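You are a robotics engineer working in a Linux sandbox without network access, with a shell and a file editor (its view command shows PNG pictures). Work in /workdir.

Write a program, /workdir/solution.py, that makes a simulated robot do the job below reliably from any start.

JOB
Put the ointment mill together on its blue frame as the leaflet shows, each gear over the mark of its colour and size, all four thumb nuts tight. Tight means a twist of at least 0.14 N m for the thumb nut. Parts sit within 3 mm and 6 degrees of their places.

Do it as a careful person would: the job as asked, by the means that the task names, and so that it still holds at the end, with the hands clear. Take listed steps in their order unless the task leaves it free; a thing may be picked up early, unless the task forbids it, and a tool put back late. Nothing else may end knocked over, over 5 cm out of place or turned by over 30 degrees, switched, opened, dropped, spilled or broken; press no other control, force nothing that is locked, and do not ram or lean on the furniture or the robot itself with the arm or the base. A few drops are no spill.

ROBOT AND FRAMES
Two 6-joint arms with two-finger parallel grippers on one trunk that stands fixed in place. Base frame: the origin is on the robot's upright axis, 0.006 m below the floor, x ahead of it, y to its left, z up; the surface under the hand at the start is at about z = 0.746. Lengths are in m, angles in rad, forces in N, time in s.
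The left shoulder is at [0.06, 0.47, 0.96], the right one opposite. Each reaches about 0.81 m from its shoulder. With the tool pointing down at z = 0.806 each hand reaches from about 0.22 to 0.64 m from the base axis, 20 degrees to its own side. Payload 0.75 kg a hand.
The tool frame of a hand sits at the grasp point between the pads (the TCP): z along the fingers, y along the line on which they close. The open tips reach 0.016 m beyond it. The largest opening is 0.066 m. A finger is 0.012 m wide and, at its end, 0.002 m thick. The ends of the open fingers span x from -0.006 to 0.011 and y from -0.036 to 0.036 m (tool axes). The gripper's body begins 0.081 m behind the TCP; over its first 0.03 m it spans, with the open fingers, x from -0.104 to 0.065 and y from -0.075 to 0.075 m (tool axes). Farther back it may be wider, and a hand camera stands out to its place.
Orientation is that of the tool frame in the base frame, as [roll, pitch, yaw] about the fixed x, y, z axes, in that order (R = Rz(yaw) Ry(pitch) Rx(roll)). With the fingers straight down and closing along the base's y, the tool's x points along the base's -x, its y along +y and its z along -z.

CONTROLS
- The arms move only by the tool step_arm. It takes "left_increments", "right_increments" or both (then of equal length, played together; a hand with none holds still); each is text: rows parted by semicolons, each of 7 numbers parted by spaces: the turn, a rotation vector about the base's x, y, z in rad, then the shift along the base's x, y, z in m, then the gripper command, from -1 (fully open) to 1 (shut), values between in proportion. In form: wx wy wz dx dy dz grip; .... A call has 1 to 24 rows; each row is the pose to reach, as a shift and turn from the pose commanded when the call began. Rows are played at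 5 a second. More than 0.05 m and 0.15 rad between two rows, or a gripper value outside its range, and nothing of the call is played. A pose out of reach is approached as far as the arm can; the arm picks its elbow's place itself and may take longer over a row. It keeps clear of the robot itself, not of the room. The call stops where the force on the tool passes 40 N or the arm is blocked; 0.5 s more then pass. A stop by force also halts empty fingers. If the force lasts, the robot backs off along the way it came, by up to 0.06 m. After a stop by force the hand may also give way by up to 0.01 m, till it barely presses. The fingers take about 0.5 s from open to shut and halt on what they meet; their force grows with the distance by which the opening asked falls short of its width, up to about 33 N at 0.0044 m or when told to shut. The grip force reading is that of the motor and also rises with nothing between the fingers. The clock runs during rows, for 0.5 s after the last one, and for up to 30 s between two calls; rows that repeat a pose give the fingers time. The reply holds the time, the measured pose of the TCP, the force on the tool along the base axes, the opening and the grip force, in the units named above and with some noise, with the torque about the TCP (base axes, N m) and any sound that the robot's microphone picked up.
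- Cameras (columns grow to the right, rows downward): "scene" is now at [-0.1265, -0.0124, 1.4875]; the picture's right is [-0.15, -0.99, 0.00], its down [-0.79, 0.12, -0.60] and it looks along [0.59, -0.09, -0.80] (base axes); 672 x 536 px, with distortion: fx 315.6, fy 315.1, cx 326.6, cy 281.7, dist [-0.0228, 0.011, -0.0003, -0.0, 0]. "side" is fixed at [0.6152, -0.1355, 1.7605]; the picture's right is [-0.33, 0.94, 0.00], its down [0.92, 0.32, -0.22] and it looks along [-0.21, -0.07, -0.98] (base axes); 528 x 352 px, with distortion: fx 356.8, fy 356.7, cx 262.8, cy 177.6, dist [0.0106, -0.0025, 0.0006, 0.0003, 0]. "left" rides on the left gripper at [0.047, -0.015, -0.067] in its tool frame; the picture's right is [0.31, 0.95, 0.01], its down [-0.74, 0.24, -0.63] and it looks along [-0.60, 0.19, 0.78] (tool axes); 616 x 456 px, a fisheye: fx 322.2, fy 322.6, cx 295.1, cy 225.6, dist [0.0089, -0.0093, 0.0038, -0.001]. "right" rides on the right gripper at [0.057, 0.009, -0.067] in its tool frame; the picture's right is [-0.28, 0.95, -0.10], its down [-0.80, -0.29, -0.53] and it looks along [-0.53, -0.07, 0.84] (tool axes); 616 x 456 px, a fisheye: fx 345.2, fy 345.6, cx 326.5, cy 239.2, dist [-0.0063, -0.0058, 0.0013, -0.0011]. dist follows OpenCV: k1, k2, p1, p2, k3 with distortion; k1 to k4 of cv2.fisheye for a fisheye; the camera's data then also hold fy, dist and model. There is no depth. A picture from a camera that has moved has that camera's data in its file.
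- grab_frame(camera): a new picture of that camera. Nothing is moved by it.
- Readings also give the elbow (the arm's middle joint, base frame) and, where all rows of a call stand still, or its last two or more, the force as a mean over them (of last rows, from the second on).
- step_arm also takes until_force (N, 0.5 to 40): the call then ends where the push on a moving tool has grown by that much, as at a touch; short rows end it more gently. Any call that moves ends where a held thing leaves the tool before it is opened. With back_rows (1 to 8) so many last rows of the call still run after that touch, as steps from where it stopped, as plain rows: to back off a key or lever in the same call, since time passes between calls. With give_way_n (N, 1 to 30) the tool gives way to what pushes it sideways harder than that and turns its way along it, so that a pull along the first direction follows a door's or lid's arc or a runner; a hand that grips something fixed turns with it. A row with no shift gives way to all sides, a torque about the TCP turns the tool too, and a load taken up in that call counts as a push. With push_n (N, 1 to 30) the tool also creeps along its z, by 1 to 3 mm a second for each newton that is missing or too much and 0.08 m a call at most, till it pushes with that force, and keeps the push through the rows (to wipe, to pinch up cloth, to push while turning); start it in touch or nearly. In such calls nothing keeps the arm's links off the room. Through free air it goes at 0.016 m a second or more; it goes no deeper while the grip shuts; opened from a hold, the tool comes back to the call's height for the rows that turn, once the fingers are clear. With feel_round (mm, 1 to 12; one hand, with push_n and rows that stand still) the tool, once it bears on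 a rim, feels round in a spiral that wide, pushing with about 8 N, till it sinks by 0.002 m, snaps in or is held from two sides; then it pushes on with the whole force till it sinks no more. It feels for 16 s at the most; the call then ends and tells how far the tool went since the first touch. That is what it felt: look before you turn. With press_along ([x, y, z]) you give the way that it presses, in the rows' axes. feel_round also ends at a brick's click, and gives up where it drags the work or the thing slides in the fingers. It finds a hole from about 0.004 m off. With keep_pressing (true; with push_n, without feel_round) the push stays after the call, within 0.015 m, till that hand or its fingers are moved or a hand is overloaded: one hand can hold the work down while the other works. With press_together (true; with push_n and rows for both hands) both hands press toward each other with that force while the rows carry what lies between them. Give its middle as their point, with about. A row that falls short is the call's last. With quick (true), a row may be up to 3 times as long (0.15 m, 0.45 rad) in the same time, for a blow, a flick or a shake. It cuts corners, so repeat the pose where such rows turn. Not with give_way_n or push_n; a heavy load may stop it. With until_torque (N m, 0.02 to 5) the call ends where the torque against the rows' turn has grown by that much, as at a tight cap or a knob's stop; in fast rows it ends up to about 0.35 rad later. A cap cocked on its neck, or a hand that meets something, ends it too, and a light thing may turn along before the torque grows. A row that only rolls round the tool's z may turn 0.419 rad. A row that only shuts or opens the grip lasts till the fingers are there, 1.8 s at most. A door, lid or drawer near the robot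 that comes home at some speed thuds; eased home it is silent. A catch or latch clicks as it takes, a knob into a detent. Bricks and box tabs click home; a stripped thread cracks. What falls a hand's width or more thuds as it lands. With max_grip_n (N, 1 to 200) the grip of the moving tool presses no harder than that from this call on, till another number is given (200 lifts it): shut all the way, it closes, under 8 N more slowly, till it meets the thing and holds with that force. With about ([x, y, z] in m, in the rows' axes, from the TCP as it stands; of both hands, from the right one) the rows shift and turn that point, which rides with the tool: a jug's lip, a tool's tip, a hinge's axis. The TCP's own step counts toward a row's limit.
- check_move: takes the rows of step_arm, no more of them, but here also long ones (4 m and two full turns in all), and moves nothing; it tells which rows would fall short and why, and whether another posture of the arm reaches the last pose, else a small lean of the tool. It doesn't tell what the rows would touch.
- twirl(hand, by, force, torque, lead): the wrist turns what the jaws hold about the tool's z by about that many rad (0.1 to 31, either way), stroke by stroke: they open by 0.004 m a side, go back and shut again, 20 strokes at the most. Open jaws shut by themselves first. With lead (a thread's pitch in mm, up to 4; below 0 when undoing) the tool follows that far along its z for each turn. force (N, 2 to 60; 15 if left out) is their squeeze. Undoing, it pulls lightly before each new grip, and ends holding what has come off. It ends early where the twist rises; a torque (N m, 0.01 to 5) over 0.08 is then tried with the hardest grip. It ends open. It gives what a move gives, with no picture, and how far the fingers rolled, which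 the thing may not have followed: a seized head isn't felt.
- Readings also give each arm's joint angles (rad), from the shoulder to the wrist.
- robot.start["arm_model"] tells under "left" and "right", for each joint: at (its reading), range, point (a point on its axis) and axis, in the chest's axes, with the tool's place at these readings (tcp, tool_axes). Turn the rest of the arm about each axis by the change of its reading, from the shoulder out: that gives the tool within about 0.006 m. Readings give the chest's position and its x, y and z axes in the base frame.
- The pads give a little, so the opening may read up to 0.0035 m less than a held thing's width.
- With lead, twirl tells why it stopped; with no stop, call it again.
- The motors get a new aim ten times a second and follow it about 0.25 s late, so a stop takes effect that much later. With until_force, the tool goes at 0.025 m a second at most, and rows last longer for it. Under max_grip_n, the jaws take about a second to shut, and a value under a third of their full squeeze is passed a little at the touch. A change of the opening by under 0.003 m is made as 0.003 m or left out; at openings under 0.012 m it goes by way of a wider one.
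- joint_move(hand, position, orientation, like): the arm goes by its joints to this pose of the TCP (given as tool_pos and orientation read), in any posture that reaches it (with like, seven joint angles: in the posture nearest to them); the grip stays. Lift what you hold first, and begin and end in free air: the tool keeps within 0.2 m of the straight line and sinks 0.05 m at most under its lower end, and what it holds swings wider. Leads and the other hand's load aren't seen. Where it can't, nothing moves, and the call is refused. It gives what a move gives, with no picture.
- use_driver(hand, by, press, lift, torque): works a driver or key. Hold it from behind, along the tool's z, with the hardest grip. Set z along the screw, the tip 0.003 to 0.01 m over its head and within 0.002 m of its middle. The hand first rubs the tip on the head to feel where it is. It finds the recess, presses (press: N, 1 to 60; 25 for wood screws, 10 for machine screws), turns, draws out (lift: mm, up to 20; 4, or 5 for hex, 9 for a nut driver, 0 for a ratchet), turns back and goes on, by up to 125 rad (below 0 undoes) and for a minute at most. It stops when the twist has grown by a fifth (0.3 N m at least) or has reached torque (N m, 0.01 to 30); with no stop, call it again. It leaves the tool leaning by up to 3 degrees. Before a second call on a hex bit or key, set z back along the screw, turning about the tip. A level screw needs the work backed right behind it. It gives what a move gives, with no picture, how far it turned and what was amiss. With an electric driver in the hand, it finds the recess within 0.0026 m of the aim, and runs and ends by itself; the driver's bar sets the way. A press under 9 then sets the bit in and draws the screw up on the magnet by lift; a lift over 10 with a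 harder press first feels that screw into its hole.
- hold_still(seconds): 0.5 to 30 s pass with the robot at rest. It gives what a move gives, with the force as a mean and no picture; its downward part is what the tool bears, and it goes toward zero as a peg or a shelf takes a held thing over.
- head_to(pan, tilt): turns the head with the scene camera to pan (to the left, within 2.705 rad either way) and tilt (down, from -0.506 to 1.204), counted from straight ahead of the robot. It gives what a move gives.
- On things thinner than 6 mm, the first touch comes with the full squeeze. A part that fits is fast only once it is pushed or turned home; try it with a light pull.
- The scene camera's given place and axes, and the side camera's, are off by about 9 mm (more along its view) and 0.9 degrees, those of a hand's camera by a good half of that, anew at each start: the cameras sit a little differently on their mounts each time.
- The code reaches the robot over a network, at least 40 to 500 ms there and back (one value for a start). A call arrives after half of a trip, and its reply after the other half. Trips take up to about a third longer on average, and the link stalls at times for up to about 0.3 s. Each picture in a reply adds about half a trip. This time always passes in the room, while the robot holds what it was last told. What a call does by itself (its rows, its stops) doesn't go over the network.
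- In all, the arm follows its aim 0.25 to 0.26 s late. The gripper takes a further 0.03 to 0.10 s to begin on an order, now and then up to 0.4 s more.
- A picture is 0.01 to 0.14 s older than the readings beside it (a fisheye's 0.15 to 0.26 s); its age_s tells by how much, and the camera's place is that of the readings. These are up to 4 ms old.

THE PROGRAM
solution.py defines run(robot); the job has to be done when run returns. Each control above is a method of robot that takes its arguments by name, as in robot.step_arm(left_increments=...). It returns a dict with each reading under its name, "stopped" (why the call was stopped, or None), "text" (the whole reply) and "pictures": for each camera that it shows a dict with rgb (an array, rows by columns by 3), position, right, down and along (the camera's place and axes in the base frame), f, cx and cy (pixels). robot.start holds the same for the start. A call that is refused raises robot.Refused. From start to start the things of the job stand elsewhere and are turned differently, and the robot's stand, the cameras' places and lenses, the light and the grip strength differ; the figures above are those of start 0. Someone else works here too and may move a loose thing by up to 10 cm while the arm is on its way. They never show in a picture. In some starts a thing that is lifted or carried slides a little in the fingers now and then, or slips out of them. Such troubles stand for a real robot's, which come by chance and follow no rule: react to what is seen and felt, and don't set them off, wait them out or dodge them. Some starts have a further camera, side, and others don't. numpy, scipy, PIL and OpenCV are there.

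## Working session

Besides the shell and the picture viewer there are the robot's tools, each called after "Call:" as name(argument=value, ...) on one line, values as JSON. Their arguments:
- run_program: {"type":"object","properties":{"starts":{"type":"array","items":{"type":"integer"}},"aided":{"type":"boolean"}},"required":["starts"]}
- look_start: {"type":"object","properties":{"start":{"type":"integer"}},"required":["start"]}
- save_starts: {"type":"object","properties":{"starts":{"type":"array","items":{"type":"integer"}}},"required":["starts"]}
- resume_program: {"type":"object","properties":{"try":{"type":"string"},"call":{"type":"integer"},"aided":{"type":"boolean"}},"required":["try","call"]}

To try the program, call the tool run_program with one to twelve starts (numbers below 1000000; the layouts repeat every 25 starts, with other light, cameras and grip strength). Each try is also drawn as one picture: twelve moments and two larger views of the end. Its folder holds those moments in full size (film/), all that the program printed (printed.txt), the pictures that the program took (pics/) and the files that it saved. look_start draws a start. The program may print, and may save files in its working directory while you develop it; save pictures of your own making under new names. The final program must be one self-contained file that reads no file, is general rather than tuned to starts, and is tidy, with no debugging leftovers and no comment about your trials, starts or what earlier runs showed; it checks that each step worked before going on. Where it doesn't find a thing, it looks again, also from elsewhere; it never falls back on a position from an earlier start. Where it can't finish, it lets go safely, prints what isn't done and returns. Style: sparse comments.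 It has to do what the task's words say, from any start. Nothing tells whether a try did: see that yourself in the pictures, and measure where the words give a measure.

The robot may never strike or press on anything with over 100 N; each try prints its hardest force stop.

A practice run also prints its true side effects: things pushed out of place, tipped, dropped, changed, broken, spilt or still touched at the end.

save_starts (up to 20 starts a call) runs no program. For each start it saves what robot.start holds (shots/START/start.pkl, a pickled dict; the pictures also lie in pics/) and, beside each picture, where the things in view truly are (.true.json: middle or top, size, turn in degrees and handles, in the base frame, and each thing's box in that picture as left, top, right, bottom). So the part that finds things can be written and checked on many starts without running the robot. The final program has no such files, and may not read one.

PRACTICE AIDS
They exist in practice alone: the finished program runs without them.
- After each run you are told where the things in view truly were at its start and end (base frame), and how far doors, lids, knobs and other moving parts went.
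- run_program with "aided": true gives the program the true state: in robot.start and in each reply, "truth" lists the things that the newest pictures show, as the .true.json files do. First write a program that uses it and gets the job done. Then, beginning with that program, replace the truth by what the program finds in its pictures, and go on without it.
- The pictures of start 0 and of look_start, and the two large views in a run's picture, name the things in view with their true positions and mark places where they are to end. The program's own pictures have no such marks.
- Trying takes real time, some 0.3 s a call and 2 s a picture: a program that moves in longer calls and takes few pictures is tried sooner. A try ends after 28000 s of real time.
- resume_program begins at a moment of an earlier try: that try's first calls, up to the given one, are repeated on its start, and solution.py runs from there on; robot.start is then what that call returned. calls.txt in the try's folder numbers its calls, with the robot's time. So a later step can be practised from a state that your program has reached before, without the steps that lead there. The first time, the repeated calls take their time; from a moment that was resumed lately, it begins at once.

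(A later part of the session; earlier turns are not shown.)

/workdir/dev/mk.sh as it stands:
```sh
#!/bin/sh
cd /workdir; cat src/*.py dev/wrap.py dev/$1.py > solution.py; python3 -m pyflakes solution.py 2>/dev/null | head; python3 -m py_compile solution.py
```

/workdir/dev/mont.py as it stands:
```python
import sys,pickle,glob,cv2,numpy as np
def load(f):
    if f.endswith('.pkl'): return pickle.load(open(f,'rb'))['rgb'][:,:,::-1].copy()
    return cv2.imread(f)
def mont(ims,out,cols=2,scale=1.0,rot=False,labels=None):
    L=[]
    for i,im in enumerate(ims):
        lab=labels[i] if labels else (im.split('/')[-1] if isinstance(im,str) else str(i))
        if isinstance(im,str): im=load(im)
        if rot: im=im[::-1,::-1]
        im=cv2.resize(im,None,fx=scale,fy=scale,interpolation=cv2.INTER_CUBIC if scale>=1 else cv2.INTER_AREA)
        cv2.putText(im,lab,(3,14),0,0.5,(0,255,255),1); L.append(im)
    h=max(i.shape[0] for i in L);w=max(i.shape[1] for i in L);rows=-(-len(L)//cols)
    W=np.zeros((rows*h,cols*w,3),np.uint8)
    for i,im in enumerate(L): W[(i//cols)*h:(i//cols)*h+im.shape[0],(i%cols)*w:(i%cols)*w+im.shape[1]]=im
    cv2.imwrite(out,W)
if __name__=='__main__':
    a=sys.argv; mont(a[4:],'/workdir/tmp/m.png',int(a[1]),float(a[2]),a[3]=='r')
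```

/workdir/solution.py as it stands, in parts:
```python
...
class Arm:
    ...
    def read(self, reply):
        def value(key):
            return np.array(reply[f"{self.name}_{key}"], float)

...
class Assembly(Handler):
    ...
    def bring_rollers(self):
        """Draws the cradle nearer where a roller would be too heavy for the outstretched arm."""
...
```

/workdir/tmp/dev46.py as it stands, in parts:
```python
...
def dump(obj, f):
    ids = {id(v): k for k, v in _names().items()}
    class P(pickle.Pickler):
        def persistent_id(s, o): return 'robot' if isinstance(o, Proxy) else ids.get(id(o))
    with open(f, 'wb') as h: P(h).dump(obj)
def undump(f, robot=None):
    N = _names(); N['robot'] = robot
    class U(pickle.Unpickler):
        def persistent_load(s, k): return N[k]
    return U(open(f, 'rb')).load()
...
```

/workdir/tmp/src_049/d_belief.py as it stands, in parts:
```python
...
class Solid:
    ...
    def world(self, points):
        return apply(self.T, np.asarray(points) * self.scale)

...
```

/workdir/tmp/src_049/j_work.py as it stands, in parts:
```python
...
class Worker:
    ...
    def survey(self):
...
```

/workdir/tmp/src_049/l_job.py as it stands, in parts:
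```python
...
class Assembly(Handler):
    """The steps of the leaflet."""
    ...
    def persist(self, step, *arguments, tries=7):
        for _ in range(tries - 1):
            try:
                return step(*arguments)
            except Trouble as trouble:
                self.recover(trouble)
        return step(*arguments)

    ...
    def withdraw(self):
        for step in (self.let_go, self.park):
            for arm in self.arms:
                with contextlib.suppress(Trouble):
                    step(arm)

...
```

```bash
cd /workdir; d=runs/049_start303; ls $d $d/pics | tr '\n' ' '; sed -n '48,110p' $d/calls.txt | cut -c1-140 | tr '\n' ';'; echo; cat src/g_arm.py | sed -n 60,313p
```

```text
runs/049_start303: calls.txt film film.png pics printed.txt solution.py  runs/049_start303/pics: 000_left.json 000_left.png 000_right.json 000_right.png 000_scene.json 000_scene.png 000_side.json 000_side.png 008_scene.json 008_scene.png 012_left.json 012_left.png 016_left.json 016_left.png 019_left.json 019_left.png 023_left.json 023_left.png 027_left.json 027_left.png 032_left.json 032_left.png 036_left.json 036_left.png 039_left.json 039_left.png 044_right.json 044_right.png 048_right.json 048_right.png 052_right.json 052_right.png 057_right.json 057_right.png 062_right.json 062_right.png 066_right.json 066_right.png 070_right.json 070_right.png 073_right.json 073_right.png 079_left.json 079_left.png 082_left.json 082_left.png 087_left.json 087_left.png 091_left.json 091_left.png 094_left.json 094_left.png 099_left.json 099_left.png 103_left.json 103_left.png 107_left.json 107_left.png 121_left.json 121_left.png 125_left.json 125_left.png 139_left.json 139_left.png 145_left.json 145_left.png 162_left.json 162_left.png 165_left.json 165_left.png 180_left.json 180_left.png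 183_left.json 183_left.png 198_left.json 198_left.png 201_left.json 201_left.png 214_left.json 214_left.png 217_left.json 217_left.png 48 90.6 s step_arm;49 91.8 s hold_still;50 91.9 s grab_frame;51 95.2 s step_arm;52 96.3 s hold_still;53 96.5 s grab_frame;54 100.3 s step_arm;55 101.5 s hold_still;56 101.6 s grab_frame;57 103.8 s step_arm;58 105.0 s hold_still;59 105.1 s grab_frame;60 106.9 s step_arm;61 139.2 s step_arm;62 140.3 s hold_still;63 140.5 s grab_frame;64 144.3 s step_arm;65 145.5 s hold_still;66 145.6 s grab_frame;67 151.3 s step_arm;68 153.9 s step_arm;69 155.1 s hold_still;70 155.2 s grab_frame;71 162.8 s step_arm;72 163.9 s hold_still;73 164.1 s grab_frame;74 167.5 s step_arm;75 168.7 s hold_still;76 168.8 s grab_frame;77 174.4 s step_arm;78 176.7 s step_arm;79 177.8 s hold_still;80 178.0 s grab_frame;81 189.2 s step_arm;82 190.3 s hold_still;83 190.4 s grab_frame;84 191.9 s step_arm;85 192.9 s step_arm;86 194.1 s hold_still;87 194.2 s grab_frame;88 195.5 s step_arm;89 196.5 s step_arm;90 197.6 s step_arm;91 198.6 s step_arm;92 199.7 s step_arm;93 200.7 s step_arm;94 202.0 s step_arm;95 204.0 s step_arm;96 211.5 s step_arm;97 212.4 s joint_move;98 213.5 s hold_still;99 213.7 s grab_frame;100 215.1 s step_arm;101 216.2 s step_arm;102 217.3 s hold_still;103 217.4 s grab_frame;104 218.7 s step_arm;105 219.8 s step_arm;106 220.8 s step_arm;107 221.9 s step_arm;108 222.9 s step_arm;109 224.0 s step_arm;110 225.3 s step_arm;
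        load[3, 2] = level * np.sin(q[3]) * np.sin(q[4])
        load[4, 3] = level * np.cos(q[3]) * np.cos(q[4]) + upright * np.sin(q[4])
        return np.c_[np.eye(6), load]

    def links(self):
        return links(self.arm.shoulder, self.q + self.bending(self.q) @ self.arm.errors.value[:10])

    @property
    def T(self):
        return self.arm.footing() @ self.links()[-1]

    def joint_twists(self):
        return np.array([twist_matrix(T)[:, 3:] @ axis for T, (axis, _) in zip(self.links(), JOINTS)]).T

    def twists(self):
        footing = twist_matrix(pose(self.arm.shoulder))[:, :5]
        return [(self.arm.errors, np.c_[self.joint_twists() @ self.bending(self.q), footing])]

    def slack(self):
        """How far the hand may still be from that, in its own axes."""
        joints = np.linalg.solve(twist_matrix(self.T), self.joint_twists()) * np.repeat([0.001, 0.002], 3)
        return np.c_[joints, np.diag(np.repeat([0.2 * MM, 0.0005], 3))]


class Arm:
    """One arm: its readings, its estimated errors and its moves."""

    def __init__(self, rig, name):
        self.rig, self.name = rig, name
        self.side = 1 if name == "left" else -1
        self.shoulder = np.array([0.06, 0.47 * self.side, 0.96])
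        self.parking = pose((0.33, 0.45 * self.side, 1.06), DOWN)
        self.errors = Numbers(np.zeros(len(Posture.SPREAD)))
        self.hand, self.q = Node(None, np.eye(4)), np.zeros(6)
        self.grip, self.width, self.load, self.endwise = WIDEST, 0.0, None, False
        self.other, self.view = None, None
        self.read(rig.robot.start)
        self.aim, self.adrift, self.bias, self.taken_up = self.q, True, np.zeros(6), np.zeros(6)
        self.mount = Offset(inv(self.hand.T) @ camera_pose(rig.picture(name, rig.robot.start)))
        rig.belief.start(self.errors, Posture.SPREAD)
        rig.belief.start(self.mount, [4 * MM] * 3 + [0.4 * DEG] * 3)

    def read(self, reply):
        def value(key):
            return np.array(reply[f"{self.name}_{key}"], float)

        R = Rotation.from_euler("xyz", value("orientation")).as_matrix()
        q = joints_for(self.shoulder, pose(value("tool_pos"), R))
        self.opening, self.angles = float(value("opening")), value("joint angles")
        self.twist = value("ft_torque")[2]
        q = flipped(q) if self.angles[5] < 0 else q
        if norm(q - self.q) > 1e-4:
            keep, self.q = np.exp(-2 * norm(q - self.q)), q
            self.hand.parent = Posture(self, q)
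            slack = self.hand.parent.slack() * (2 if self.load else 1)
            self.hand.offset = self.rig.belief.pass_on(self.hand.offset, keep, slack)

    def bodies(self):
        """The fingers, the palm and the forearm as they stand now."""
        hand = Node(self.hand.parent, self.hand.offset)
        return [*(Body("finger", FINGERS[side], hand, pose(EY * side * self.opening / 2)) for side in (-1, 1)),
                Body("palm", PALM, hand, np.eye(4)), Body("forearm", LINK, None, links(self.shoulder, self.q)[3])]

    def footing(self):
        errors = self.errors.value
        return shifted(turned(np.eye(4), np.r_[errors[13:], 0], self.shoulder), errors[10:13])

    def pose_at(self, q):
        return Posture(self, q).T @ self.hand.offset.value

    @property
    def aimed(self):
        return self.pose_at(self.aim)

    def solve(self, T, bend=LOWEST[2]):
        errors = self.errors.value[:10]
        true = joints_for(self.shoulder, inv(self.footing()) @ T @ inv(self.hand.offset.value), bend + errors[2])
        return wrap(true - Posture.bending(true - Posture.bending(true) @ errors) @ errors)

    def give(self, T):
        """How far a newton moves the hand up or down at this pose."""
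        return norm(T[:2, 3] - self.shoulder[:2]) ** 2 / STIFFNESS

    def sag(self, T):
        """How far the rising hand trails its aim."""
        return (DRAG + (self.load.kind.weight if self.load else 0)) * self.give(T) + 2 * MM

    @staticmethod
    def room(q):
        """How far the joints are from their limits."""
        return min((q - LOWEST).min(), (HIGHEST - q).min())

    def rows(self, postures):
        """The text for step_arm that leads through these joint postures."""
        start, turn, rows = links(self.shoulder, self.aim)[-1], np.zeros(3), []
        for q in postures:
            step = gap(links(self.shoulder, q)[-1], start)
            turn = min(step[3:], step[3:] - 2 * np.pi * unit(step[3:]), key=lambda vector: norm(vector - turn))
            rows.append(" ".join(f"{x:.5f}" for x in np.r_[turn, step[:3], 1 - 2 * self.grip / WIDEST]))
        return ";".join(rows)

    def moved(self, postures, stopped):
        """Each joint trails its aim by a bias, and by as much of its play as the move has taken up."""
        for q in postures:
            self.aim, self.taken_up = q, np.clip(self.taken_up + q - self.aim, -PLAY, PLAY)
        if stopped:
            self.aim, self.adrift = self.q, True
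        else:
            self.bias = self.aim - self.q - self.taken_up

    def follow(self, waypoints, pace=0.04):
        """Goes through the postures at `pace` metres a row; false where the move was stopped."""
        postures, shares = [self.aim], np.linspace(0, 1, 13)
        for q in np.clip(waypoints, LOWEST - 0.02, HIGHEST + 0.02):
            way = postures[-1] + shares[:, None] * (q - postures[-1])
            poses = [links(self.shoulder, between)[-1] for between in way]
            steps = np.array([gap(B, A) for A, B in zip(poses, poses[1:])])
            # A nearly straight elbow has to go slowly, or its friction reads as a blow.
            elbow = abs(np.diff(way[:, 1:3], axis=0)).sum(1) / (4 * pace * np.maximum(way[1:, 2], 0.55) ** 3)
            rows = np.max([norm(steps[:, :3]) / pace, norm(steps[:, 3:]) / 0.135, elbow + 1e-9], 0).cumsum()
            chosen = np.interp(np.linspace(0, rows[-1], int(rows[-1]) + 2)[1:], np.r_[0, rows], shares)
            postures += [way[0] + share * (q - way[0]) for share in chosen]
        return all(self.rig.play({self: postures[i:i + 24]}) for i in range(1, len(postures), 24))

    def roll(self, angle):
        """Turns the last joint alone, to this angle."""
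        angles = np.linspace(self.aim[5], angle, int(abs(angle - self.aim[5]) / 0.405) + 2)[1:]
        if not self.rig.play({self: [np.r_[self.aim[:5], a] for a in angles]}):
            raise Trouble(f"the {self.name} hand was stopped while it turned")

    def anchor(self):
        """At first, and after a stop of either arm, the commanded pose is known only roughly; this sets it anew."""
        T, before = links(self.shoulder, self.aim)[-1], self.q
        with contextlib.suppress(Trouble):
            self.rig.call("joint_move", hand=self.name, position=T[:3, 3].tolist(), like=self.angles.tolist(),
                          orientation=Rotation.from_matrix(T[:3, :3]).as_euler("xyz").tolist())
            self.adrift, self.taken_up = False, np.clip(self.taken_up + 3 * (self.q - before), -PLAY, PLAY)
            self.moved([], False)

    def way(self, shift, turn=(0, 0, 0), about=None, pace=0.012):
        """Postures that move the aim along a straight line."""
        start = self.aimed
        end = shifted(turned(start, turn, start[:3, 3] if about is None else about), shift)
        return [self.solve(T) for T in line(start, end, pace)]

    def way_out(self, T):
        """The steepest way up from around a standing part; from a toppled one, the way along the fingers."""
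        return -T[:3, 2] if self.endwise else unit(EZ - T[2, 1] * T[:3, 1])

    def glide(self, shift, pace=0.01):
        return self.follow(self.way(shift, pace=pace))

    def rise(self, shift):
        """A straight move upward, aimed ahead by as much as the rising joints trail."""
        trail = RISING + RISING_LOADED * (self.load.kind.weight if self.load else 0)
        return self.follow([self.solve(T) + trail for T in line(self.hand.T, shifted(self.hand.T, shift), 0.009)], 0.012)

    def steer(self, step, about):
        """A small move. Each joint that turns adds scatter, so only those turn that are worth it."""
        slopes = CARE[:, None] * np.linalg.solve(twist_matrix(pose(about)), self.hand.parent.joint_twists())
        wanted = slopes @ wrap(self.solve(shifted(turned(self.hand.T, step[3:], about), step[:3])) - self.q)
        changes = np.linalg.pinv(slopes * JOINT_SETS[:, None]) @ wanted * JOINT_SETS
        costs = norm(changes @ slopes.T - wanted) ** 2 + JOINT_SETS @ (0.55 * SCATTER * norm(slopes.T)) ** 2
        change = changes[np.argmin(costs + 1e-4 * norm(changes) ** 2)]
        goal, bias, taken_up = self.q + change, self.bias, np.sign(change) * PLAY
        free = self.follow([self.q + bias + 0.7 * taken_up, goal + bias + taken_up], 0.02)
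        if free:
            self.bias, self.taken_up = bias + 0.4 * (goal - self.q), taken_up
        return free

    def settle(self, rider, target, within, tries=7):
        """Steers a pose that rides on the hand to the target."""
        bias = self.bias
        for _ in range(tries):
            error = gap(target, rider.T)
            if (norm(error[:2]) < within and abs(error[2]) < within + 0.9 * MM
                    and norm(error[3:5]) < within / 0.06 + 0.012 and abs(error[5]) < within / 0.06):
                return True
            if not self.steer(error, rider.T[:3, 3]) or abs(self.bias - bias)[[0, 1, 2, 4]].max() > 0.04:
                self.bias = bias
                raise Trouble(f"the {self.name} hand can't get to its place")
        return False

    def ease(self):
        """In free air the aim can lie no farther from the readings than friction allows."""
        step = gap(self.aimed, self.hand.T)
        if norm(step[:2]) > 0.02 or not -0.01 < step[2] < self.sag(self.hand.T) + 0.016 or norm(step[3:]) > 0.09:
            self.aim, self.adrift = self.solve(shifted(self.hand.T, EZ * 6 * MM)), True
            self.anchor()
            return False
        return True

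    def relax(self, lower=0.0):
        """Takes the strain off the joints, except that the aim stays so much lower."""
        self.bias = self.bias + wrap(self.solve(shifted(self.hand.T, -EZ * lower)) - self.solve(self.hand.T))
        self.steer(np.zeros(6), self.hand.T[:3, 3])

        self.grip = opening
        self.rig.play({self: [self.aim] * 2})

    @property
    def holding(self):
        return self.grip == 0 and max(self.width - 8 * MM, 0.25 * self.width) < self.opening < self.width + 5 * MM


class Rig:
    """The robot's controls and cameras."""

    def __init__(self, robot, belief):
        self.robot, self.belief, self.head, self.still = robot, belief, None, True
        self.arms, self.stand = [Arm(self, name) for name in HANDS], Body("stand", STAND, None, np.eye(4))
        self.arms[0].other, self.arms[1].other = self.arms[::-1]

    def call(self, control, **arguments):
        try:
            reply = getattr(self.robot, control)(**arguments)
        except self.robot.Refused as refusal:
            raise Trouble(f"{control} was refused: {refusal}") from refusal
        self.still = control == "hold_still"
        for arm in self.arms:
            arm.read(reply)
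        return reply

    def play(self, moves):
        """One call of step_arm through some postures for each arm; false where it was stopped."""
        stopped = self.call("step_arm", **{f"{arm.name}_increments": arm.rows(way) for arm, way in moves.items()})["stopped"]
        for arm in self.arms if stopped else moves:
            arm.moved(moves.get(arm, []), stopped)
        return not stopped

    def picture(self, camera, reply=None):
        if reply is None or camera not in reply["pictures"]:
            if not self.still:
                self.call("hold_still", seconds=0.5)
            reply = self.robot.grab_frame(camera=camera)
        return reply["pictures"][camera]

    def look(self, arm):
        picture = self.picture(arm.name)
        fingers = arm.bodies()[:2]
        arm.view = View(picture, Node(fingers[0].parent, arm.mount), fingers + arm.other.bodies() + [self.stand])
        return arm.view

    def turn_head(self, pan, tilt):
        self.call("head_to", pan=pan, tilt=tilt)
        self.head = None

    def overview(self):
        picture = self.picture("scene")
        self.head = self.head or Node(None, camera_pose(picture))
        return View(picture, self.head, [body for arm in self.arms for body in arm.bodies()] + [self.stand])
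```

View /workdir/runs/049_start303/film.png

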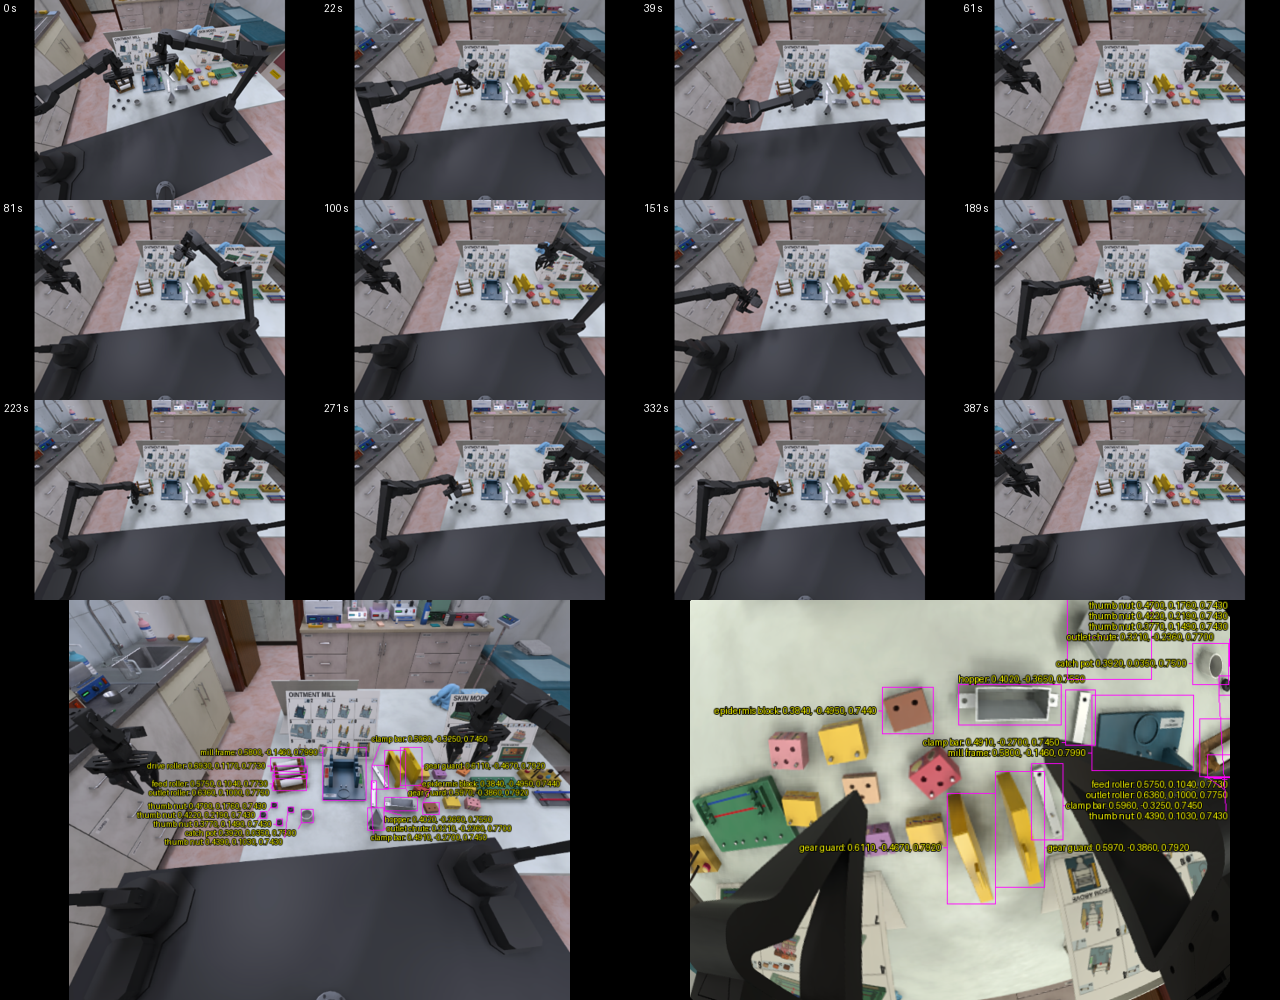

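```bash
cd /workdir; cat > dev/s9.py <<'E'
def scenario(robot):
    job = Assembly(robot); job.survey(); dump(job, 'surveyed.pkl'); print('table', job.world.height, 'size', job.world.size)
    try: job.persist(job.bring_rollers, tries=2)
    except Trouble as t: print(t)
    job.withdraw()
E
dev/mk.sh s9; P=runs/049_start303/pics; ls $P | wc -l; python3 dev/mont.py 3 0.7 n $P/079_left.png $P/087_left.png $P/099_left.png $P/103_left.png $P/107_left.png $P/217_left.png
```

```text
82
```

Call:
run_program(starts=[303], aided=true)

```text
start 303: the program ran to its end; ended at 436 s after 200 calls; force stops 2, the hardest at 48 N; side effects: none; picture: runs/050_start303/film.png
truly, at the start (base frame, m): mill frame middle [0.58, -0.146, 0.799], turned -97.0 degrees; drive roller middle [0.693, 0.117, 0.773], turned -80.0 degrees; feed roller middle [0.575, 0.104, 0.773], turned -80.0 degrees; outlet roller middle [0.636, 0.1, 0.775], turned -80.0 degrees; clamp bar middle [0.491, -0.27, 0.745], turned -105.0 degrees; gear guard middle [0.597, -0.386, 0.792], turned -86.0 degrees; clamp bar middle [0.596, -0.325, 0.745], turned -80.0 degrees; gear guard middle [0.611, -0.467, 0.792], turned 93.0 degrees; hopper middle [0.402, -0.365, 0.755], turned -103.0 degrees; outlet chute middle [0.321, -0.236, 0.77], turned -37.0 degrees; catch pot middle [0.392, 0.035, 0.75], turned -85.0 degrees; thumb nut middle [0.377, 0.149, 0.743], turned 155.0 degrees; thumb nut middle [0.422, 0.219, 0.743], turned 155.0 degrees; thumb nut middle [0.468, 0.177, 0.743], turned 151.0 degrees; thumb nut middle [0.439, 0.103, 0.743], turned 144.0 degrees; roller cradle middle [0.635, 0.107, 0.749], turned -80.0 degrees
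truly, at the end (base frame, m): mill frame middle [0.58, -0.146, 0.799], turned -97.0 degrees; drive roller middle [0.693, 0.117, 0.773], turned -80.0 degrees; feed roller middle [0.575, 0.104, 0.773], turned -80.0 degrees; outlet roller middle [0.636, 0.1, 0.775], turned -80.0 degrees; clamp bar middle [0.491, -0.27, 0.745], turned -105.0 degrees; gear guard middle [0.597, -0.386, 0.792], turned -86.0 degrees; clamp bar middle [0.596, -0.325, 0.745], turned -80.0 degrees; gear guard middle [0.611, -0.467, 0.792], turned 93.0 degrees; hopper middle [0.402, -0.365, 0.755], turned -103.0 degrees; outlet chute middle [0.321, -0.236, 0.77], turned -37.0 degrees; catch pot middle [0.392, 0.035, 0.75], turned -85.0 degrees; thumb nut middle [0.377, 0.149, 0.743], turned 155.0 degrees; thumb nut middle [0.422, 0.219, 0.743], turned 155.0 degrees; thumb nut middle [0.468, 0.177, 0.743], turned 151.0 degrees; thumb nut middle [0.439, 0.103, 0.743], turned 144.0 degrees; epidermis block middle [0.384, -0.495, 0.744], turned -90.0 degrees
table 0.732898777368821 size 0.9282775153311488
the left hand can't get to its place
calls 200 wall 457 cpu 124 MB 717
```

```bash
cd /workdir && cp tmp/final_049.py solution.py; d=$(ls -d runs/05*_start303 | tail -1); echo $d; grep -v "=best_carry\|=travel" $d/log.txt | awk '$1>=76 || /=find|=track frame/' | cut -c1-190 | sed 's/  */ /g' | head -70; awk '$1>=84 && $1<=96' $d/moves.txt | cut -c1-200 | sed 's/  */ /g'
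```

```text
runs/050_start303
 7 10 =track frame 0.85 ['0.86/1157', 'p1.00', '0.47/1016', 'p0.88', '0.48/1033', 'p0.97', '0.42/1138', 'p0.92', '0.39/1012', 'p0.97', '0.44/1150', 'p0.91', '0.61/1155', 'p1.00', '0.27
 58 106 =track frame 0.76 ['0.76/1073', 'p1.00'] moved [ 16.7 4.2 -17.5 1.8 -0.7 -0.5] vs truth [ 5.5 -9. -3.1] yaw -97/-97 tilt 0/0
 58 106 =track frame 0.81 ['0.82/988', 'p1.00'] moved [-2.7 3. 0.6 0.1 0.2 -0.3] vs truth [ 5.4 -4.2 -1.5] yaw -96/-97 tilt 0/0
 58 106 =track frame 0.78 ['0.78/947', 'p1.00'] moved [-3.1 4.4 5.5 -0.4 -0.1 0.2] vs truth [-0.4 -5.9 -1.9] yaw -98/-97 tilt 0/0
 58 106 =track frame 0.77 ['0.78/1094', 'p0.97'] moved [-1.4 -0.1 1.2 0. -0.1 0. ] vs truth [-2.2 -6.3 -1.7] yaw -98/-97 tilt 0/0
 58 106 =track frame 0.76 ['0.77/1049', 'p0.97'] moved [ 1.2 -2.3 4.2 -0.5 -0.1 0.1] vs truth [-1.2 -5.9 -1.4] yaw -97/-97 tilt 0/0
 58 106 =track frame 0.75 ['0.75/971', 'p0.97'] moved [-1.8 0.8 1.9 0. 0.1 0.1] vs truth [-2.4 -5.7 -0.4] yaw -97/-97 tilt 0/0
 58 106 =track frame 0.77 ['0.77/904', 'p0.92'] moved [-5.8 -5.1 8.6 -1.3 0.6 -0.4] vs truth [-1.7 -3.2 2.4] yaw -97/-97 tilt 0/0
 58 106 =track frame 0.67 ['0.68/1013', 'p0.95'] moved [-3. -9.9 -5. -0.6 0.5 -0.7] vs truth [-0.5 -4.5 4.4] yaw -97/-97 tilt 0/0
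 58 106 =track frame 0.67 ['0.68/939', 'p0.97'] moved [ 8.6 -4.6 -0.7 -0.1 -0.6 -0.4] vs truth [-1. -7.8 2.5] yaw -97/-97 tilt 0/0
 58 106 =track frame 0.74 ['0.74/846', 'p0.97'] moved [ 3.9 0.9 1.7 0. -0.2 0. ] vs truth [ 1.3 -6.7 1.7] yaw -97/-97 tilt 0/0
 58 106 =track frame 0.73 ['0.74/913', 'p1.00'] moved [-1.1 2.9 -0.6 0.1 0.1 0.2] vs truth [ 1.5 -6.9 1.5] yaw -97/-97 tilt 0/0
 58 106 =track frame 0.69 ['0.69/921', 'p1.00'] moved [-0.6 -1.6 -2.8 -0.3 0.1 -0.4] vs truth [ 0.5 -7.6 0.8] yaw -97/-97 tilt 0/0
 58 106 =track frame 0.77 ['0.78/836', 'p1.00'] moved [ 4.7 6.3 -5.5 0.6 -0.1 0.3] vs truth [ 1.4 -7.6 -0.7] yaw -97/-97 tilt 0/0
 58 106 =track frame 0.67 ['0.68/783', 'p0.88'] moved [-1.5 3.9 -4.5 0.3 0.3 0.1] vs truth [ 2.2 -8.3 -2.3] yaw -98/-97 tilt 0/0
 58 106 =track frame 0.67 ['0.68/836', 'p0.97'] moved [ 0.6 -1.3 -0.5 -0.1 0. -0. ] vs truth [ 2.2 -8.7 -2.5] yaw -98/-97 tilt 0/0
 58 106 =track frame 0.64 ['0.65/478', 'p0.95'] moved [-0.9 -0.6 -1.5 -0. 0.2 -0.1] vs truth [ 2.4 -8.8 -2.8] yaw -98/-97 tilt 0/0
 58 106 =find guard vs truth [-0.6 -5.3 -2.9] yaw -86/-86 tilt 0/0 vs truth [-9.7 -7.7 -2.9] yaw 93/93 tilt 0/0
 58 106 =find drive roller vs truth [ 0.5 -13.4 -2.8] yaw -81/-80 tilt 1/0
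 58 106 =find feed roller vs truth [ 3.3 -12.5 -2.5] yaw -80/-80 tilt 1/0
 58 106 =find outlet roller vs truth [ 2.8 -13.7 -2.5] yaw -81/-80 tilt 0/0
 58 106 =find chute vs truth [ 4.9 -6.9 -3.1] yaw -37/-37 tilt 0/0
 58 106 =find thumb nut vs truth [ 6.2 -12.4 -2.6] yaw -0/151 tilt 0/0 vs truth [ 5.3 -13.3 -2.6] yaw -0/155 tilt 0/0 vs truth [ 5. -11.9 -2.6] yaw -0/144 tilt 0/0 vs truth [ 5.1
 58 106 =find hopper vs truth [ 3. -5.1 -2.6] yaw 77/-103 tilt 0/0
 58 106 =find pot
 58 106 =find clamp bar vs truth [ 1. -5.9 -2.4] yaw -105/-105 tilt 0/0 vs truth [-0.6 -5.7 -2.4] yaw -80/-80 tilt 0/0
 68 155 =find pot
 78 177 =track pot 0.59 ['0.60/358', 'p1.00'] moved [ 2.1 -1.3 0.2 0. 0. 0. ] vs truth [-0.2 -6.5 -2.2] yaw -0/-85 tilt 0/0
 78 177 =track pot 0.59 ['0.60/358', 'p1.00'] moved [19. -0.4 0.8 -0. -0. -0. ] vs truth [-7.7 -5. -2.2] yaw -0/-85 tilt 0/0
 78 177 =track pot 0.00 ['0.14/377', 'p1.00'] moved [-0. 0. 0. 0. 0. 0.] vs truth [-17. -45. -2.2] yaw 0/-85 tilt 0/0
 78 177 =track pot 0.00 ['0.19/330', 'p1.00'] moved [-0. 0. 0. 0. 0. 0.] vs truth [43. -5. -2.2] yaw 0/-85 tilt 0/0
 78 177 =track pot 0.00 ['0.20/358', 'p1.00'] moved [-0. 0. 0. 0. 0. 0.] vs truth [ 3. 40. -2.2] yaw 0/-85 tilt 0/0
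 78 177 =track pot 0.00 ['0.16/386', 'p1.00'] moved [ 0. -0. 0. 0. 0. 0.] vs truth [ 18. -120. -2.2] yaw 0/-85 tilt 0/0
 78 177 =track pot 0.00 ['0.24/356', 'p1.00'] moved [-0. 0. 0. 0. 0. 0.] vs truth [-42. -15. -2.2] yaw 0/-85 tilt 0/0
 78 177 =track pot 0.00 ['0.49/368', 'p0.13'] moved [-0. 0. 0. 0. 0. 0.] vs truth [ 43. -155. -2.2] yaw 0/-85 tilt 0/0
 78 177 =track pot 0.00 ['0.23/357', 'p1.00'] moved [-0. 0. 0. 0. 0. 0.] vs truth [-27. 30. -2.2] yaw 0/-85 tilt 0/0
 78 177 =track pot 0.53 ['0.54/358', 'p1.00'] moved [-13.5 -29.4 0.3 -0. -0. -0.4] vs truth [ 2.2 4. -2.2] yaw -0/-85 tilt 0/0
 78 177 =track pot 0.00 ['0.11/378', 'p1.00'] moved [0. 0. 0. 0. 0. 0.] vs truth [ 23. -45. -2.2] yaw 0/-85 tilt 0/0
 78 177 =track pot 0.00 ['0.06/384', 'p1.00'] moved [ 0. -0. 0. 0. 0. 0.] vs truth [-22. -85. -2.2] yaw 0/-85 tilt 0/0
 78 177 =track pot 0.00 ['0.14/356', 'p1.00'] moved [-0. 0. 0. 0. 0. 0.] vs truth [-17. 65. -2.2] yaw 0/-85 tilt 0/0
 78 177 =track pot 0.00 ['0.07/368', 'p1.00'] moved [-0. 0. 0. 0. 0. 0.] vs truth [-77. 85. -2.2] yaw 0/-85 tilt 0/0
 78 177 =track pot 0.00 ['0.06/382', 'p1.00'] moved [-0. 0. 0. 0. 0. 0.] vs truth [-122. -85. -2.2] yaw 0/-85 tilt 0/0
 78 177 =track pot 0.00 ['0.13/373', 'p1.00'] moved [-0. 0. 0. 0. 0. 0.] vs truth [-47. -35. -2.2] yaw 0/-85 tilt 0/0
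 78 177 =find pot
 88 196 =track pot 0.00 ['0.27/239', 'p1.00'] moved [-0. 0. -0. 0. 0. 0.] vs truth [ -67. -305. -2.2] yaw 0/-85 tilt 0/0
 88 196 =track pot 0.00 ['0.09/373', 'p1.00'] moved [-0. 0. -0. 0. 0. 0.] vs truth [-102. -335. -2.2] yaw 0/-85 tilt 0/0
 88 196 =track pot 0.00 ['0.14/371', 'p1.00'] moved [ 0. -0. -0. 0. 0. 0.] vs truth [ -62. -330. -2.2] yaw 0/-85 tilt 0/0
 88 196 =track pot 0.00 ['0.14/356', 'p1.00'] moved [ 0. 0. -0. 0. 0. 0.] vs truth [ -42. -360. -2.2] yaw 0/-85 tilt 0/0
 88 196 =track pot 0.00 ['0.14/361', 'p1.00'] moved [-0. 0. -0. 0. 0. 0.] vs truth [ -87. -315. -2.2] yaw 0/-85 tilt 0/0
 88 196 =track pot 0.00 ['0.06/362', 'p1.00'] moved [ 0. 0. -0. 0. 0. 0.] vs truth [ 18. -115. -2.2] yaw 0/-85 tilt 0/0
 88 196 =track pot 0.00 ['0.18/351', 'p1.00'] moved [ 0. 0. -0. 0. 0. 0.] vs truth [-117. -275. -2.2] yaw 0/-85 tilt 0/0
 88 196 =track pot 0.00 ['0.10/334', 'p1.00'] moved [ 0. 0. -0. 0. 0. 0.] vs truth [-117. -235. -2.2] yaw 0/-85 tilt 0/0
 88 196 =track pot 0.00 ['0.10/377', 'p1.00'] moved [ 0. 0. -0. 0. 0. 0.] vs truth [ -52. -345. -2.2] yaw 0/-85 tilt 0/0
 88 196 =track pot 0.00 ['0.06/350', 'p1.00'] moved [ 0. 0. -0. 0. 0. 0.] vs truth [-157. -230. -2.2] yaw 0/-85 tilt 0/0
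 88 196 =track pot 0.00 ['0.06/352', 'p1.00'] moved [-0. 0. -0. 0. 0. 0.] vs truth [-157. -190. -2.2] yaw 0/-85 tilt 0/0
 88 196 =track pot 0.00 ['0.07/323', 'p1.00'] moved [ 0. 0. -0. 0. 0. 0.] vs truth [-142. -310. -2.2] yaw 0/-85 tilt 0/0
 88 196 =track pot 0.00 ['0.11/392', 'p1.00'] moved [ 0. 0. -0. 0. 0. 0.] vs truth [ 18. -205. -2.2] yaw 0/-85 tilt 0/0
 88 196 =track pot 0.00 ['0.30/382', 'p0.85'] moved [ 0. 0. -0. 0. 0. 0.] vs truth [ 53. -115. -2.2] yaw 0/-85 tilt 0/0
 88 196 =track pot 0.00 ['0.06/373', 'p1.00'] moved [ 0. 0. -0. 0. 0. 0.] vs truth [-127. -185. -2.2] yaw 0/-85 tilt 0/0
 88 196 =track pot 0.00 ['0.07/362', 'p1.00'] moved [ 0. 0. -0. 0. 0. 0.] vs truth [-142. -245. -2.2] yaw 0/-85 tilt 0/0
 88 196 =find pot
 98 217 =track pot 0.00 ['0.18/389', 'p1.00'] moved [ 0. 0. -0. 0. 0. 0.] vs truth [ 83. -465. -2.2] yaw 0/-85 tilt 0/0
 98 217 =track pot 0.00 ['0.14/329', 'p1.00'] moved [-0. 0. -0. 0. 0. 0.] vs truth [-187. -345. -2.2] yaw 0/-85 tilt 0/0
 98 217 =track pot 0.00 ['0.10/364', 'p1.00'] moved [ 0. 0. -0. 0. 0. 0.] vs truth [ -52. -375. -2.2] yaw 0/-85 tilt 0/0
 98 217 =track pot 0.00 ['0.36/268', 'p0.13'] moved [ 0. 0. -0. 0. 0. 0.] vs truth [ 43. -530. -2.2] yaw 0/-85 tilt 0/0
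 98 217 =track pot 0.00 ['0.12/346', 'p1.00'] moved [ 0. -0. -0. 0. 0. 0.] vs truth [ -62. -560. -2.2] yaw 0/-85 tilt 0/0
 98 217 =track pot 0.00 ['0.14/368', 'p0.95'] moved [ 0. 0. -0. 0. 0. 0.] vs truth [ -37. -490. -2.2] yaw 0/-85 tilt 0/0
 98 217 =track pot 0.00 ['0.12/355', 'p1.00'] moved [ 0. 0. -0. 0. 0. 0.] vs truth [ -62. -515. -2.2] yaw 0/-85 tilt 0/0
 98 217 =track pot 0.00 ['0.20/371', 'p1.00'] moved [ 0. 0. -0. 0. 0. 0.] vs truth [ -17. -490. -2.2] yaw 0/-85 tilt 0/0
 98 217 =track pot 0.00 ['0.16/328', 'p1.00'] moved [ 0. 0. -0. 0. 0. 0.] vs truth [ 33. -475. -2.2] yaw 0/-85 tilt 0/0
85 step_arm r [ 307. -344.5 946.1] F[-5.3 -0.4 -3.5] tz-0.12 q6 -2.39 o65.9/0 d[ -980.1 -965.9 2575.6 137.1 -119.9 3. -1000. ]
86 step_arm r [ 316.6 -351.5 952. ] F[-3.9 0.1 -0.7] tz-0.09 q6 -2.60 o65.9/0 d[ 4.4 -90. 97. 8.4 -6.9 4.3 -1000. ]
87 hold_still 
89 step_arm r [ 307.6 -442.8 1001.9] F[-6.2 -0.7 -3. ] tz-0.02 q6 -0.38 o65.9/0 d[ -239.9 629.4 -1799.6 -10.1 -92.2 50.4 -1000. ]
90 hold_still 
92 step_arm r [ 291.5 -515.8 980.1] F[ 5.7 -3.2 1.7] tz0.12 q6 -2.73 o65.9/0 d[ 41.3 -432.8 1591. -16.6 -72.6 -22.3 -1000. ]
93 hold_still 
95 step_arm r [ 225.2 -389. 975. ] F[3.5 2.8 3.8] tz-0.07 q6 1.79 o65.9/0 d[ 985.8 405.8 -2966.7 -66.7 127.1 -7.4 -1000. ]
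96 step_arm r [ 220.8 -381.3 976.2] F[3.5 2.1 2.6] tz-0.01 q6 2.17 o65.9/0 d[ 103.9 -31.6 -243.4 -4.7 7.1 1.4 -1000. ]
```

```bash
cd /workdir && d=runs/050_start303; grep -v "=best_carry\|=travel\|track pot 0.00" $d/log.txt | awk '$1>=99' | cut -c1-150 | sed 's/  */ /g' | tail -42; n=$(grep '!! step_arm' $d/log.txt | head -1 | awk '{print $1}'); awk -v n=$n '$1>=n-6 && $1<=n' $d/moves.txt | cut -c1-200 | sed 's/  */ /g'; ls $d/ov | tr '\n' ' '; sed -n 38,60p src/g_arm.py
```

```text
 159 362 bring_rollers
 159 362 =frame_track (.,(pot))
 159 362 search_table drive roller
 159 362 search_table feed roller
 159 362 search_table outlet roller
 159 362 draw_cradle 0.6150
 159 362 =ferry thumb nut <left c0.0 lean0 drop0>
 159 362 put_aside thumb nut <left c0.0 lean0 drop0>
 159 362 pick thumb nut <left c0.0 lean0 drop0>
 159 362 reach_for thumb nut <left c0.0 lean0 drop0>
 162 384 =track thumb nut 0.70 ['0.76/63', 'p1.00', '0.57/82', 'p1.00'] moved [-3.6 7.2 -0.7 0. 0.1 0.1] vs truth [ 4.2 -8.4 -2.6] yaw -0
 163 386 =settle True 1 [ 0.1 -0.7 1.5 -0.1 0.1 0.3] b [ -1 -24 2 -1 -10 -3] q3 1.14
 165 387 =track thumb nut 0.65 ['0.71/65', 'p1.00', '0.53/84', 'p1.00'] moved [-0.4 0.7 -0.8 0. 0.1 0. ] vs truth [ 4.1 -8.2 -2.7] yaw -0
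 167 389 =settle True 2 [-0.1 -0.1 -0.5 0. -0.1 -0.1] b [ -1 -22 -1 0 -4 -3] q3 1.15
 168 390 =settle False 1 [-0.1 -0.2 0.9 -0. -0.2 0. ] b [ -1 -22 -1 -1 -4 -2] q3 1.15
 172 395 =settle False 4 [ 0.5 -0.7 7.5 -0.2 -0.6 -0.8] b [ -1 3 -2 2 -21 -22] q3 1.16
 175 398 !! step_arm stopped in row 2 (left hand): the force on the tool passed its limit at 48 N (the readings are from after the stop); the 
 175 398 TROUBLE settle the left hand can't get to its place
 175 398 recover the left hand can't get to its place
 175 398 let_go left
 176 400 let_go right
 176 400 bring_rollers
 176 400 =frame_track (.,(pot))
 176 400 search_table drive roller
 176 400 search_table feed roller
 176 400 search_table outlet roller
 176 400 draw_cradle 0.6150
 176 400 =ferry thumb nut <left c0.0 lean0 drop0>
 176 400 put_aside thumb nut <left c0.0 lean0 drop0>
 176 400 pick thumb nut <left c0.0 lean0 drop0>
 176 400 reach_for thumb nut <left c0.0 lean0 drop0>
 180 409 =track thumb nut 0.73 ['0.79/64', 'p1.00', '0.59/83', 'p1.00'] moved [-1.9 -0.5 -0.5 0. 0. -0. ] vs truth [ 2.6 -8.7 -2.7] yaw -0
 185 415 =settle True 5 [-0.4 -0.2 -1.8 0.3 -0. 0.1] b [ -1 -21 -7 1 -1 -2] q3 1.15
 187 416 =track thumb nut 0.66 ['0.72/65', 'p1.00', '0.51/85', 'p1.00'] moved [-0.3 0.4 -0.8 0. 0.1 -0. ] vs truth [ 2.4 -8.6 -2.7] yaw -0
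 188 418 =settle True 1 [ 0.4 -0.2 0.1 0.2 -0.1 0.1] b [ -1 -20 -7 1 0 -2] q3 1.16
 189 419 =settle False 1 [-0.3 0.2 0.3 0.4 -0.1 0.2] b [ -1 -20 -7 0 0 0] q3 1.16
 193 423 =settle False 4 [ 1.7 -0.4 8.3 0.2 -0.5 -0.6] b [ -1 5 -6 -2 -22 -6] q3 1.15
 195 426 !! step_arm stopped in row 2 (left hand): the force on the tool passed its limit at 40 N (the readings are from after the stop); the 
 195 426 TROUBLE settle the left hand can't get to its place
 195 426 withdraw
 195 426 let_go left
 196 428 let_go right
169 step_arm l [471.4 177.6 750.7] F[-4. 2. 15.2] tz-0.11 q6 0.10 o37.8/0 d[ 1.4 -3.2 -1.7 0.4 0.3 -9.2 -155.6]
170 step_arm l [471.6 177.5 750.6] F[-2.3 2.9 21.9] tz-0.16 q6 0.10 o37.7/0 d[ 0.6 -1.4 5.5 -0.1 0.2 -3. -155.6]
171 step_arm l [471.6 177.6 750.6] F[-12.5 10.1 23.7] tz-0.10 q6 0.10 o37.8/0 d[ -0.4 0.7 5.3 -0.2 0.3 -2.9 -155.6]
172 step_arm l [471.6 177.5 750.6] F[-9.7 9. 27.9] tz-0.19 q6 0.10 o37.7/0 d[ 1.6 -0.2 5.3 -0.2 0.2 -2.9 -155.6]
173 step_arm l [471.7 177.5 750.6] F[-10.2 7.4 31.2] tz-0.28 q6 0.10 o37.7/0 d[ 1.4 0.5 5.4 -0.2 0.3 -2.9 -155.6]
174 step_arm l [471.8 177.5 750.5] F[-8.7 8.2 37.7] tz-0.32 q6 0.10 o37.5/0 d[ 1.1 1. 5.4 -0.3 0.3 -2.9 -155.6]
175 step_arm l [471.3 177.5 750.7] F[-2.9 2.9 1.4] tz0.01 q6 0.10 o37.9/0 d[ -1.6 1.7 6.5 -0.7 -0.1 -2.9 -155.6]
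0007_scene.jpg 0010_left.jpg 0013_left.jpg 0016_left.jpg 0019_left.jpg 0022_left.jpg 0025_left.jpg 0028_left.jpg 0031_left.jpg 0035_right.jpg 0038_right.jpg 0041_right.jpg 0044_right.jpg 0048_right.jpg 0051_right.jpg 0054_right.jpg 0057_right.jpg 0061_left.jpg 0064_left.jpg 0068_left.jpg 0071_left.jpg 0074_left.jpg 0078_left.jpg 0081_right.jpg 0084_right.jpg 0088_right.jpg 0091_right.jpg 0094_right.jpg 0098_right.jpg 0101_left.jpg 0104_left.jpg 0108_left.jpg 0111_left.jpg 0115_left.jpg 0119_left.jpg 0122_right.jpg 0125_right.jpg 0129_right.jpg 0132_right.jpg 0135_right.jpg 0139_right.jpg 0142_left.jpg 0145_left.jpg 0149_left.jpg 0152_left.jpg 0155_left.jpg 0159_left.jpg 0162_left.jpg 0165_left.jpg 0180_left.jpg 0187_left.jpg 

def flipped(q):
    """The other posture of the wrist for the same pose."""
    return np.r_[q[:3], wrap(q[3] + np.pi), -q[4], wrap(q[5] + np.pi)]


class Posture:
    """Where the tool truly is at given joint readings, by the arm's estimated errors."""

    SPREAD = np.r_[[0.012] * 3, [0.04] * 3, [0.008] * 2, [0.005] * 2, [4 * MM] * 3, [0.002] * 2]

    def __init__(self, arm, q):
        self.arm, self.q = arm, q

    @staticmethod
    def bending(q):
        """How the joints' zero errors and their sag under gravity enter the angles."""
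        load = np.zeros((6, 4))
        level, upright = np.sin(q[1] + q[2]), np.cos(q[1] + q[2])
        load[1, 0] = 0.6 * np.sin(q[1]) + 0.4 * level - 0.8
        load[2, 1] = level - 0.9
        load[3, 2] = level * np.sin(q[3]) * np.sin(q[4])
```

```bash
cd /workdir && R=runs/050_start303/ov; python3 dev/mont.py 2 0.8 n $R/0013_left.jpg $R/0165_left.jpg $R/0038_right.jpg $R/0074_left.jpg; cat > tmp/t50.py <<'E'
import sys,glob
exec(open('/workdir/runs/050_start303/solution.py').read())
for f in ['/workdir/runs/050_start303/surveyed.pkl']+sorted(glob.glob('/workdir/runs/045*/ck_*bring_rollers.pkl')):
    job=undump(f); print(f[14:26], 'size %.4f'%job.world.size)
    for a in job.arms: print('  ',a.name[0],'mount',a.mount.value[:3,3]*1e3,'err',a.errors.value*1e3)
E
python3 tmp/t50.py
```

```text
050_start303 size 0.9283
   l mount [ 54.8  -6.6 -59.3] err [ -5.4  18.8 -21.9 -19.3 -16.5  -6.5  -3.6  -2.4 -10.5  12.4  -2.8   4.2  11.   -3.6   2.6]
   r mount [ 55.7   8.5 -74.1] err [ -7.8  -9.4   6.   12.3 -14.2 -13.5  11.8   5.    0.7   2.2   0.4  -4.1  -9.3   1.9   2.1]
045_start284 size 0.9276
   l mount [ 50.7 -13.2 -63.7] err [ -6.8  -1.9  -6.5 -12.7  -8.  -14.3   2.9  -0.8  -0.5  -1.3   0.7  -1.6  -0.5  -1.4   1.8]
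   r mount [ 58.6  10.7 -74. ] err [ 12.7   5.1  -1.  -58.8  21.6 -10.9   7.3  -2.4   0.8  -0.2  -0.2   0.7   0.   -2.5  -2.1]
045_start291 size 0.9619
   l mount [ 46.6 -10.2 -64.2] err [  3.   -0.4   6.3  -3.5   2.6 -44.    1.6  -7.1   1.1  -1.9   0.1  -0.9   0.2  -1.1   0.6]
   r mount [ 45.5  17.1 -67.1] err [ -0.3   2.8   2.9  12.7 -11.5  63.1   5.4   1.3   3.2  -2.3  -2.2  -0.9  -0.9  -0.4  -1.8]
045_start292 size 0.9840
   l mount [ 58.5  -5.4 -58.8] err [ -6.6   4.   -1.4   3.2 -17.9  12.4   4.7  -3.4   1.8  -1.3  -2.2  -1.    0.9   0.7  -1.5]
   r mount [ 55.8  12.2 -68.2] err [ -1.6  -2.4  -4.9  -4.   36.8 -24.3   4.7   4.1   0.8  -0.7   2.7   0.   -1.5   2.1   2.3]
045_start293 size 0.9480
   l mount [ 49.2 -17.1 -66.6] err [  4.5   2.4   4.6  -0.4  13.5 -11.3   1.4  -4.3   2.3  -1.8   2.9   0.1   0.8  -0.3  -0.3]
   r mount [ 45.9  22.8 -57.1] err [ 10.7   2.2  -1.5 -13.9 -19.6  16.6   6.    0.4  -0.4  -0.6  -1.3   0.4  -0.6  -0.2   0.5]
045_start294 size 0.9861
   l mount [ 47.5 -16.3 -57.8] err [  5.2  -4.1  -6.9 -30.6   7.   22.    0.8  -3.4   0.4  -0.5  -2.1   2.6  -1.2  -2.1   3.2]
   r mount [ 53.8  15.4 -73.3] err [-8.4 -4.5 10.7 37.8  0.1 22.4  8.8 -0.   0.6 -1.4  0.2 -0.7  1.3  1.2  0.3]
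045_start295 size 0.9463
   l mount [ 46.7 -17.  -60.7] err [-6.9 -0.5 -3.2  7.7  7.3  3.2  0.1 -1.7  0.9 -1.9  3.4 -1.2 -0.9 -1.   0.8]
   r mount [ 56.3  12.6 -65. ] err [  34.8    2.8    1.1 -106.9  -10.7  -29.8    4.9   -1.9    0.3   -1.3   -1.3    2.9    0.3   -1.7   -1.4]
045_start296 size 0.9402
   l mount [ 40.9 -16.2 -60.2] err [-30.   10.4   0.3 113.9  -7.   44.6   6.    3.9  -1.5  -2.8  -1.3  -3.2   0.9   3.6  -3.7]
   r mount [ 47.3  13.4 -72.3] err [-1.9 -2.2  2.2 20.5 -0.1 -8.7  6.   2.8 -1.3  0.6  3.   2.3 -0.7  1.2  1.9]
045_start297 size 0.9250
   l mount [ 38.9 -15.1 -61.1] err [ 12.3  -2.2  -4.  -43.8   9.4 -43.2   0.5  -2.6   1.4  -1.8   2.3   1.5  -0.8  -2.3   2.6]
   r mount [ 36.7  15.9 -59. ] err [ -5.1  -5.2   1.1  32.4 -19.1 -77.7   5.1   2.9  -2.4  -0.5  -1.1  -2.7  -1.4   2.3   3.5]
```

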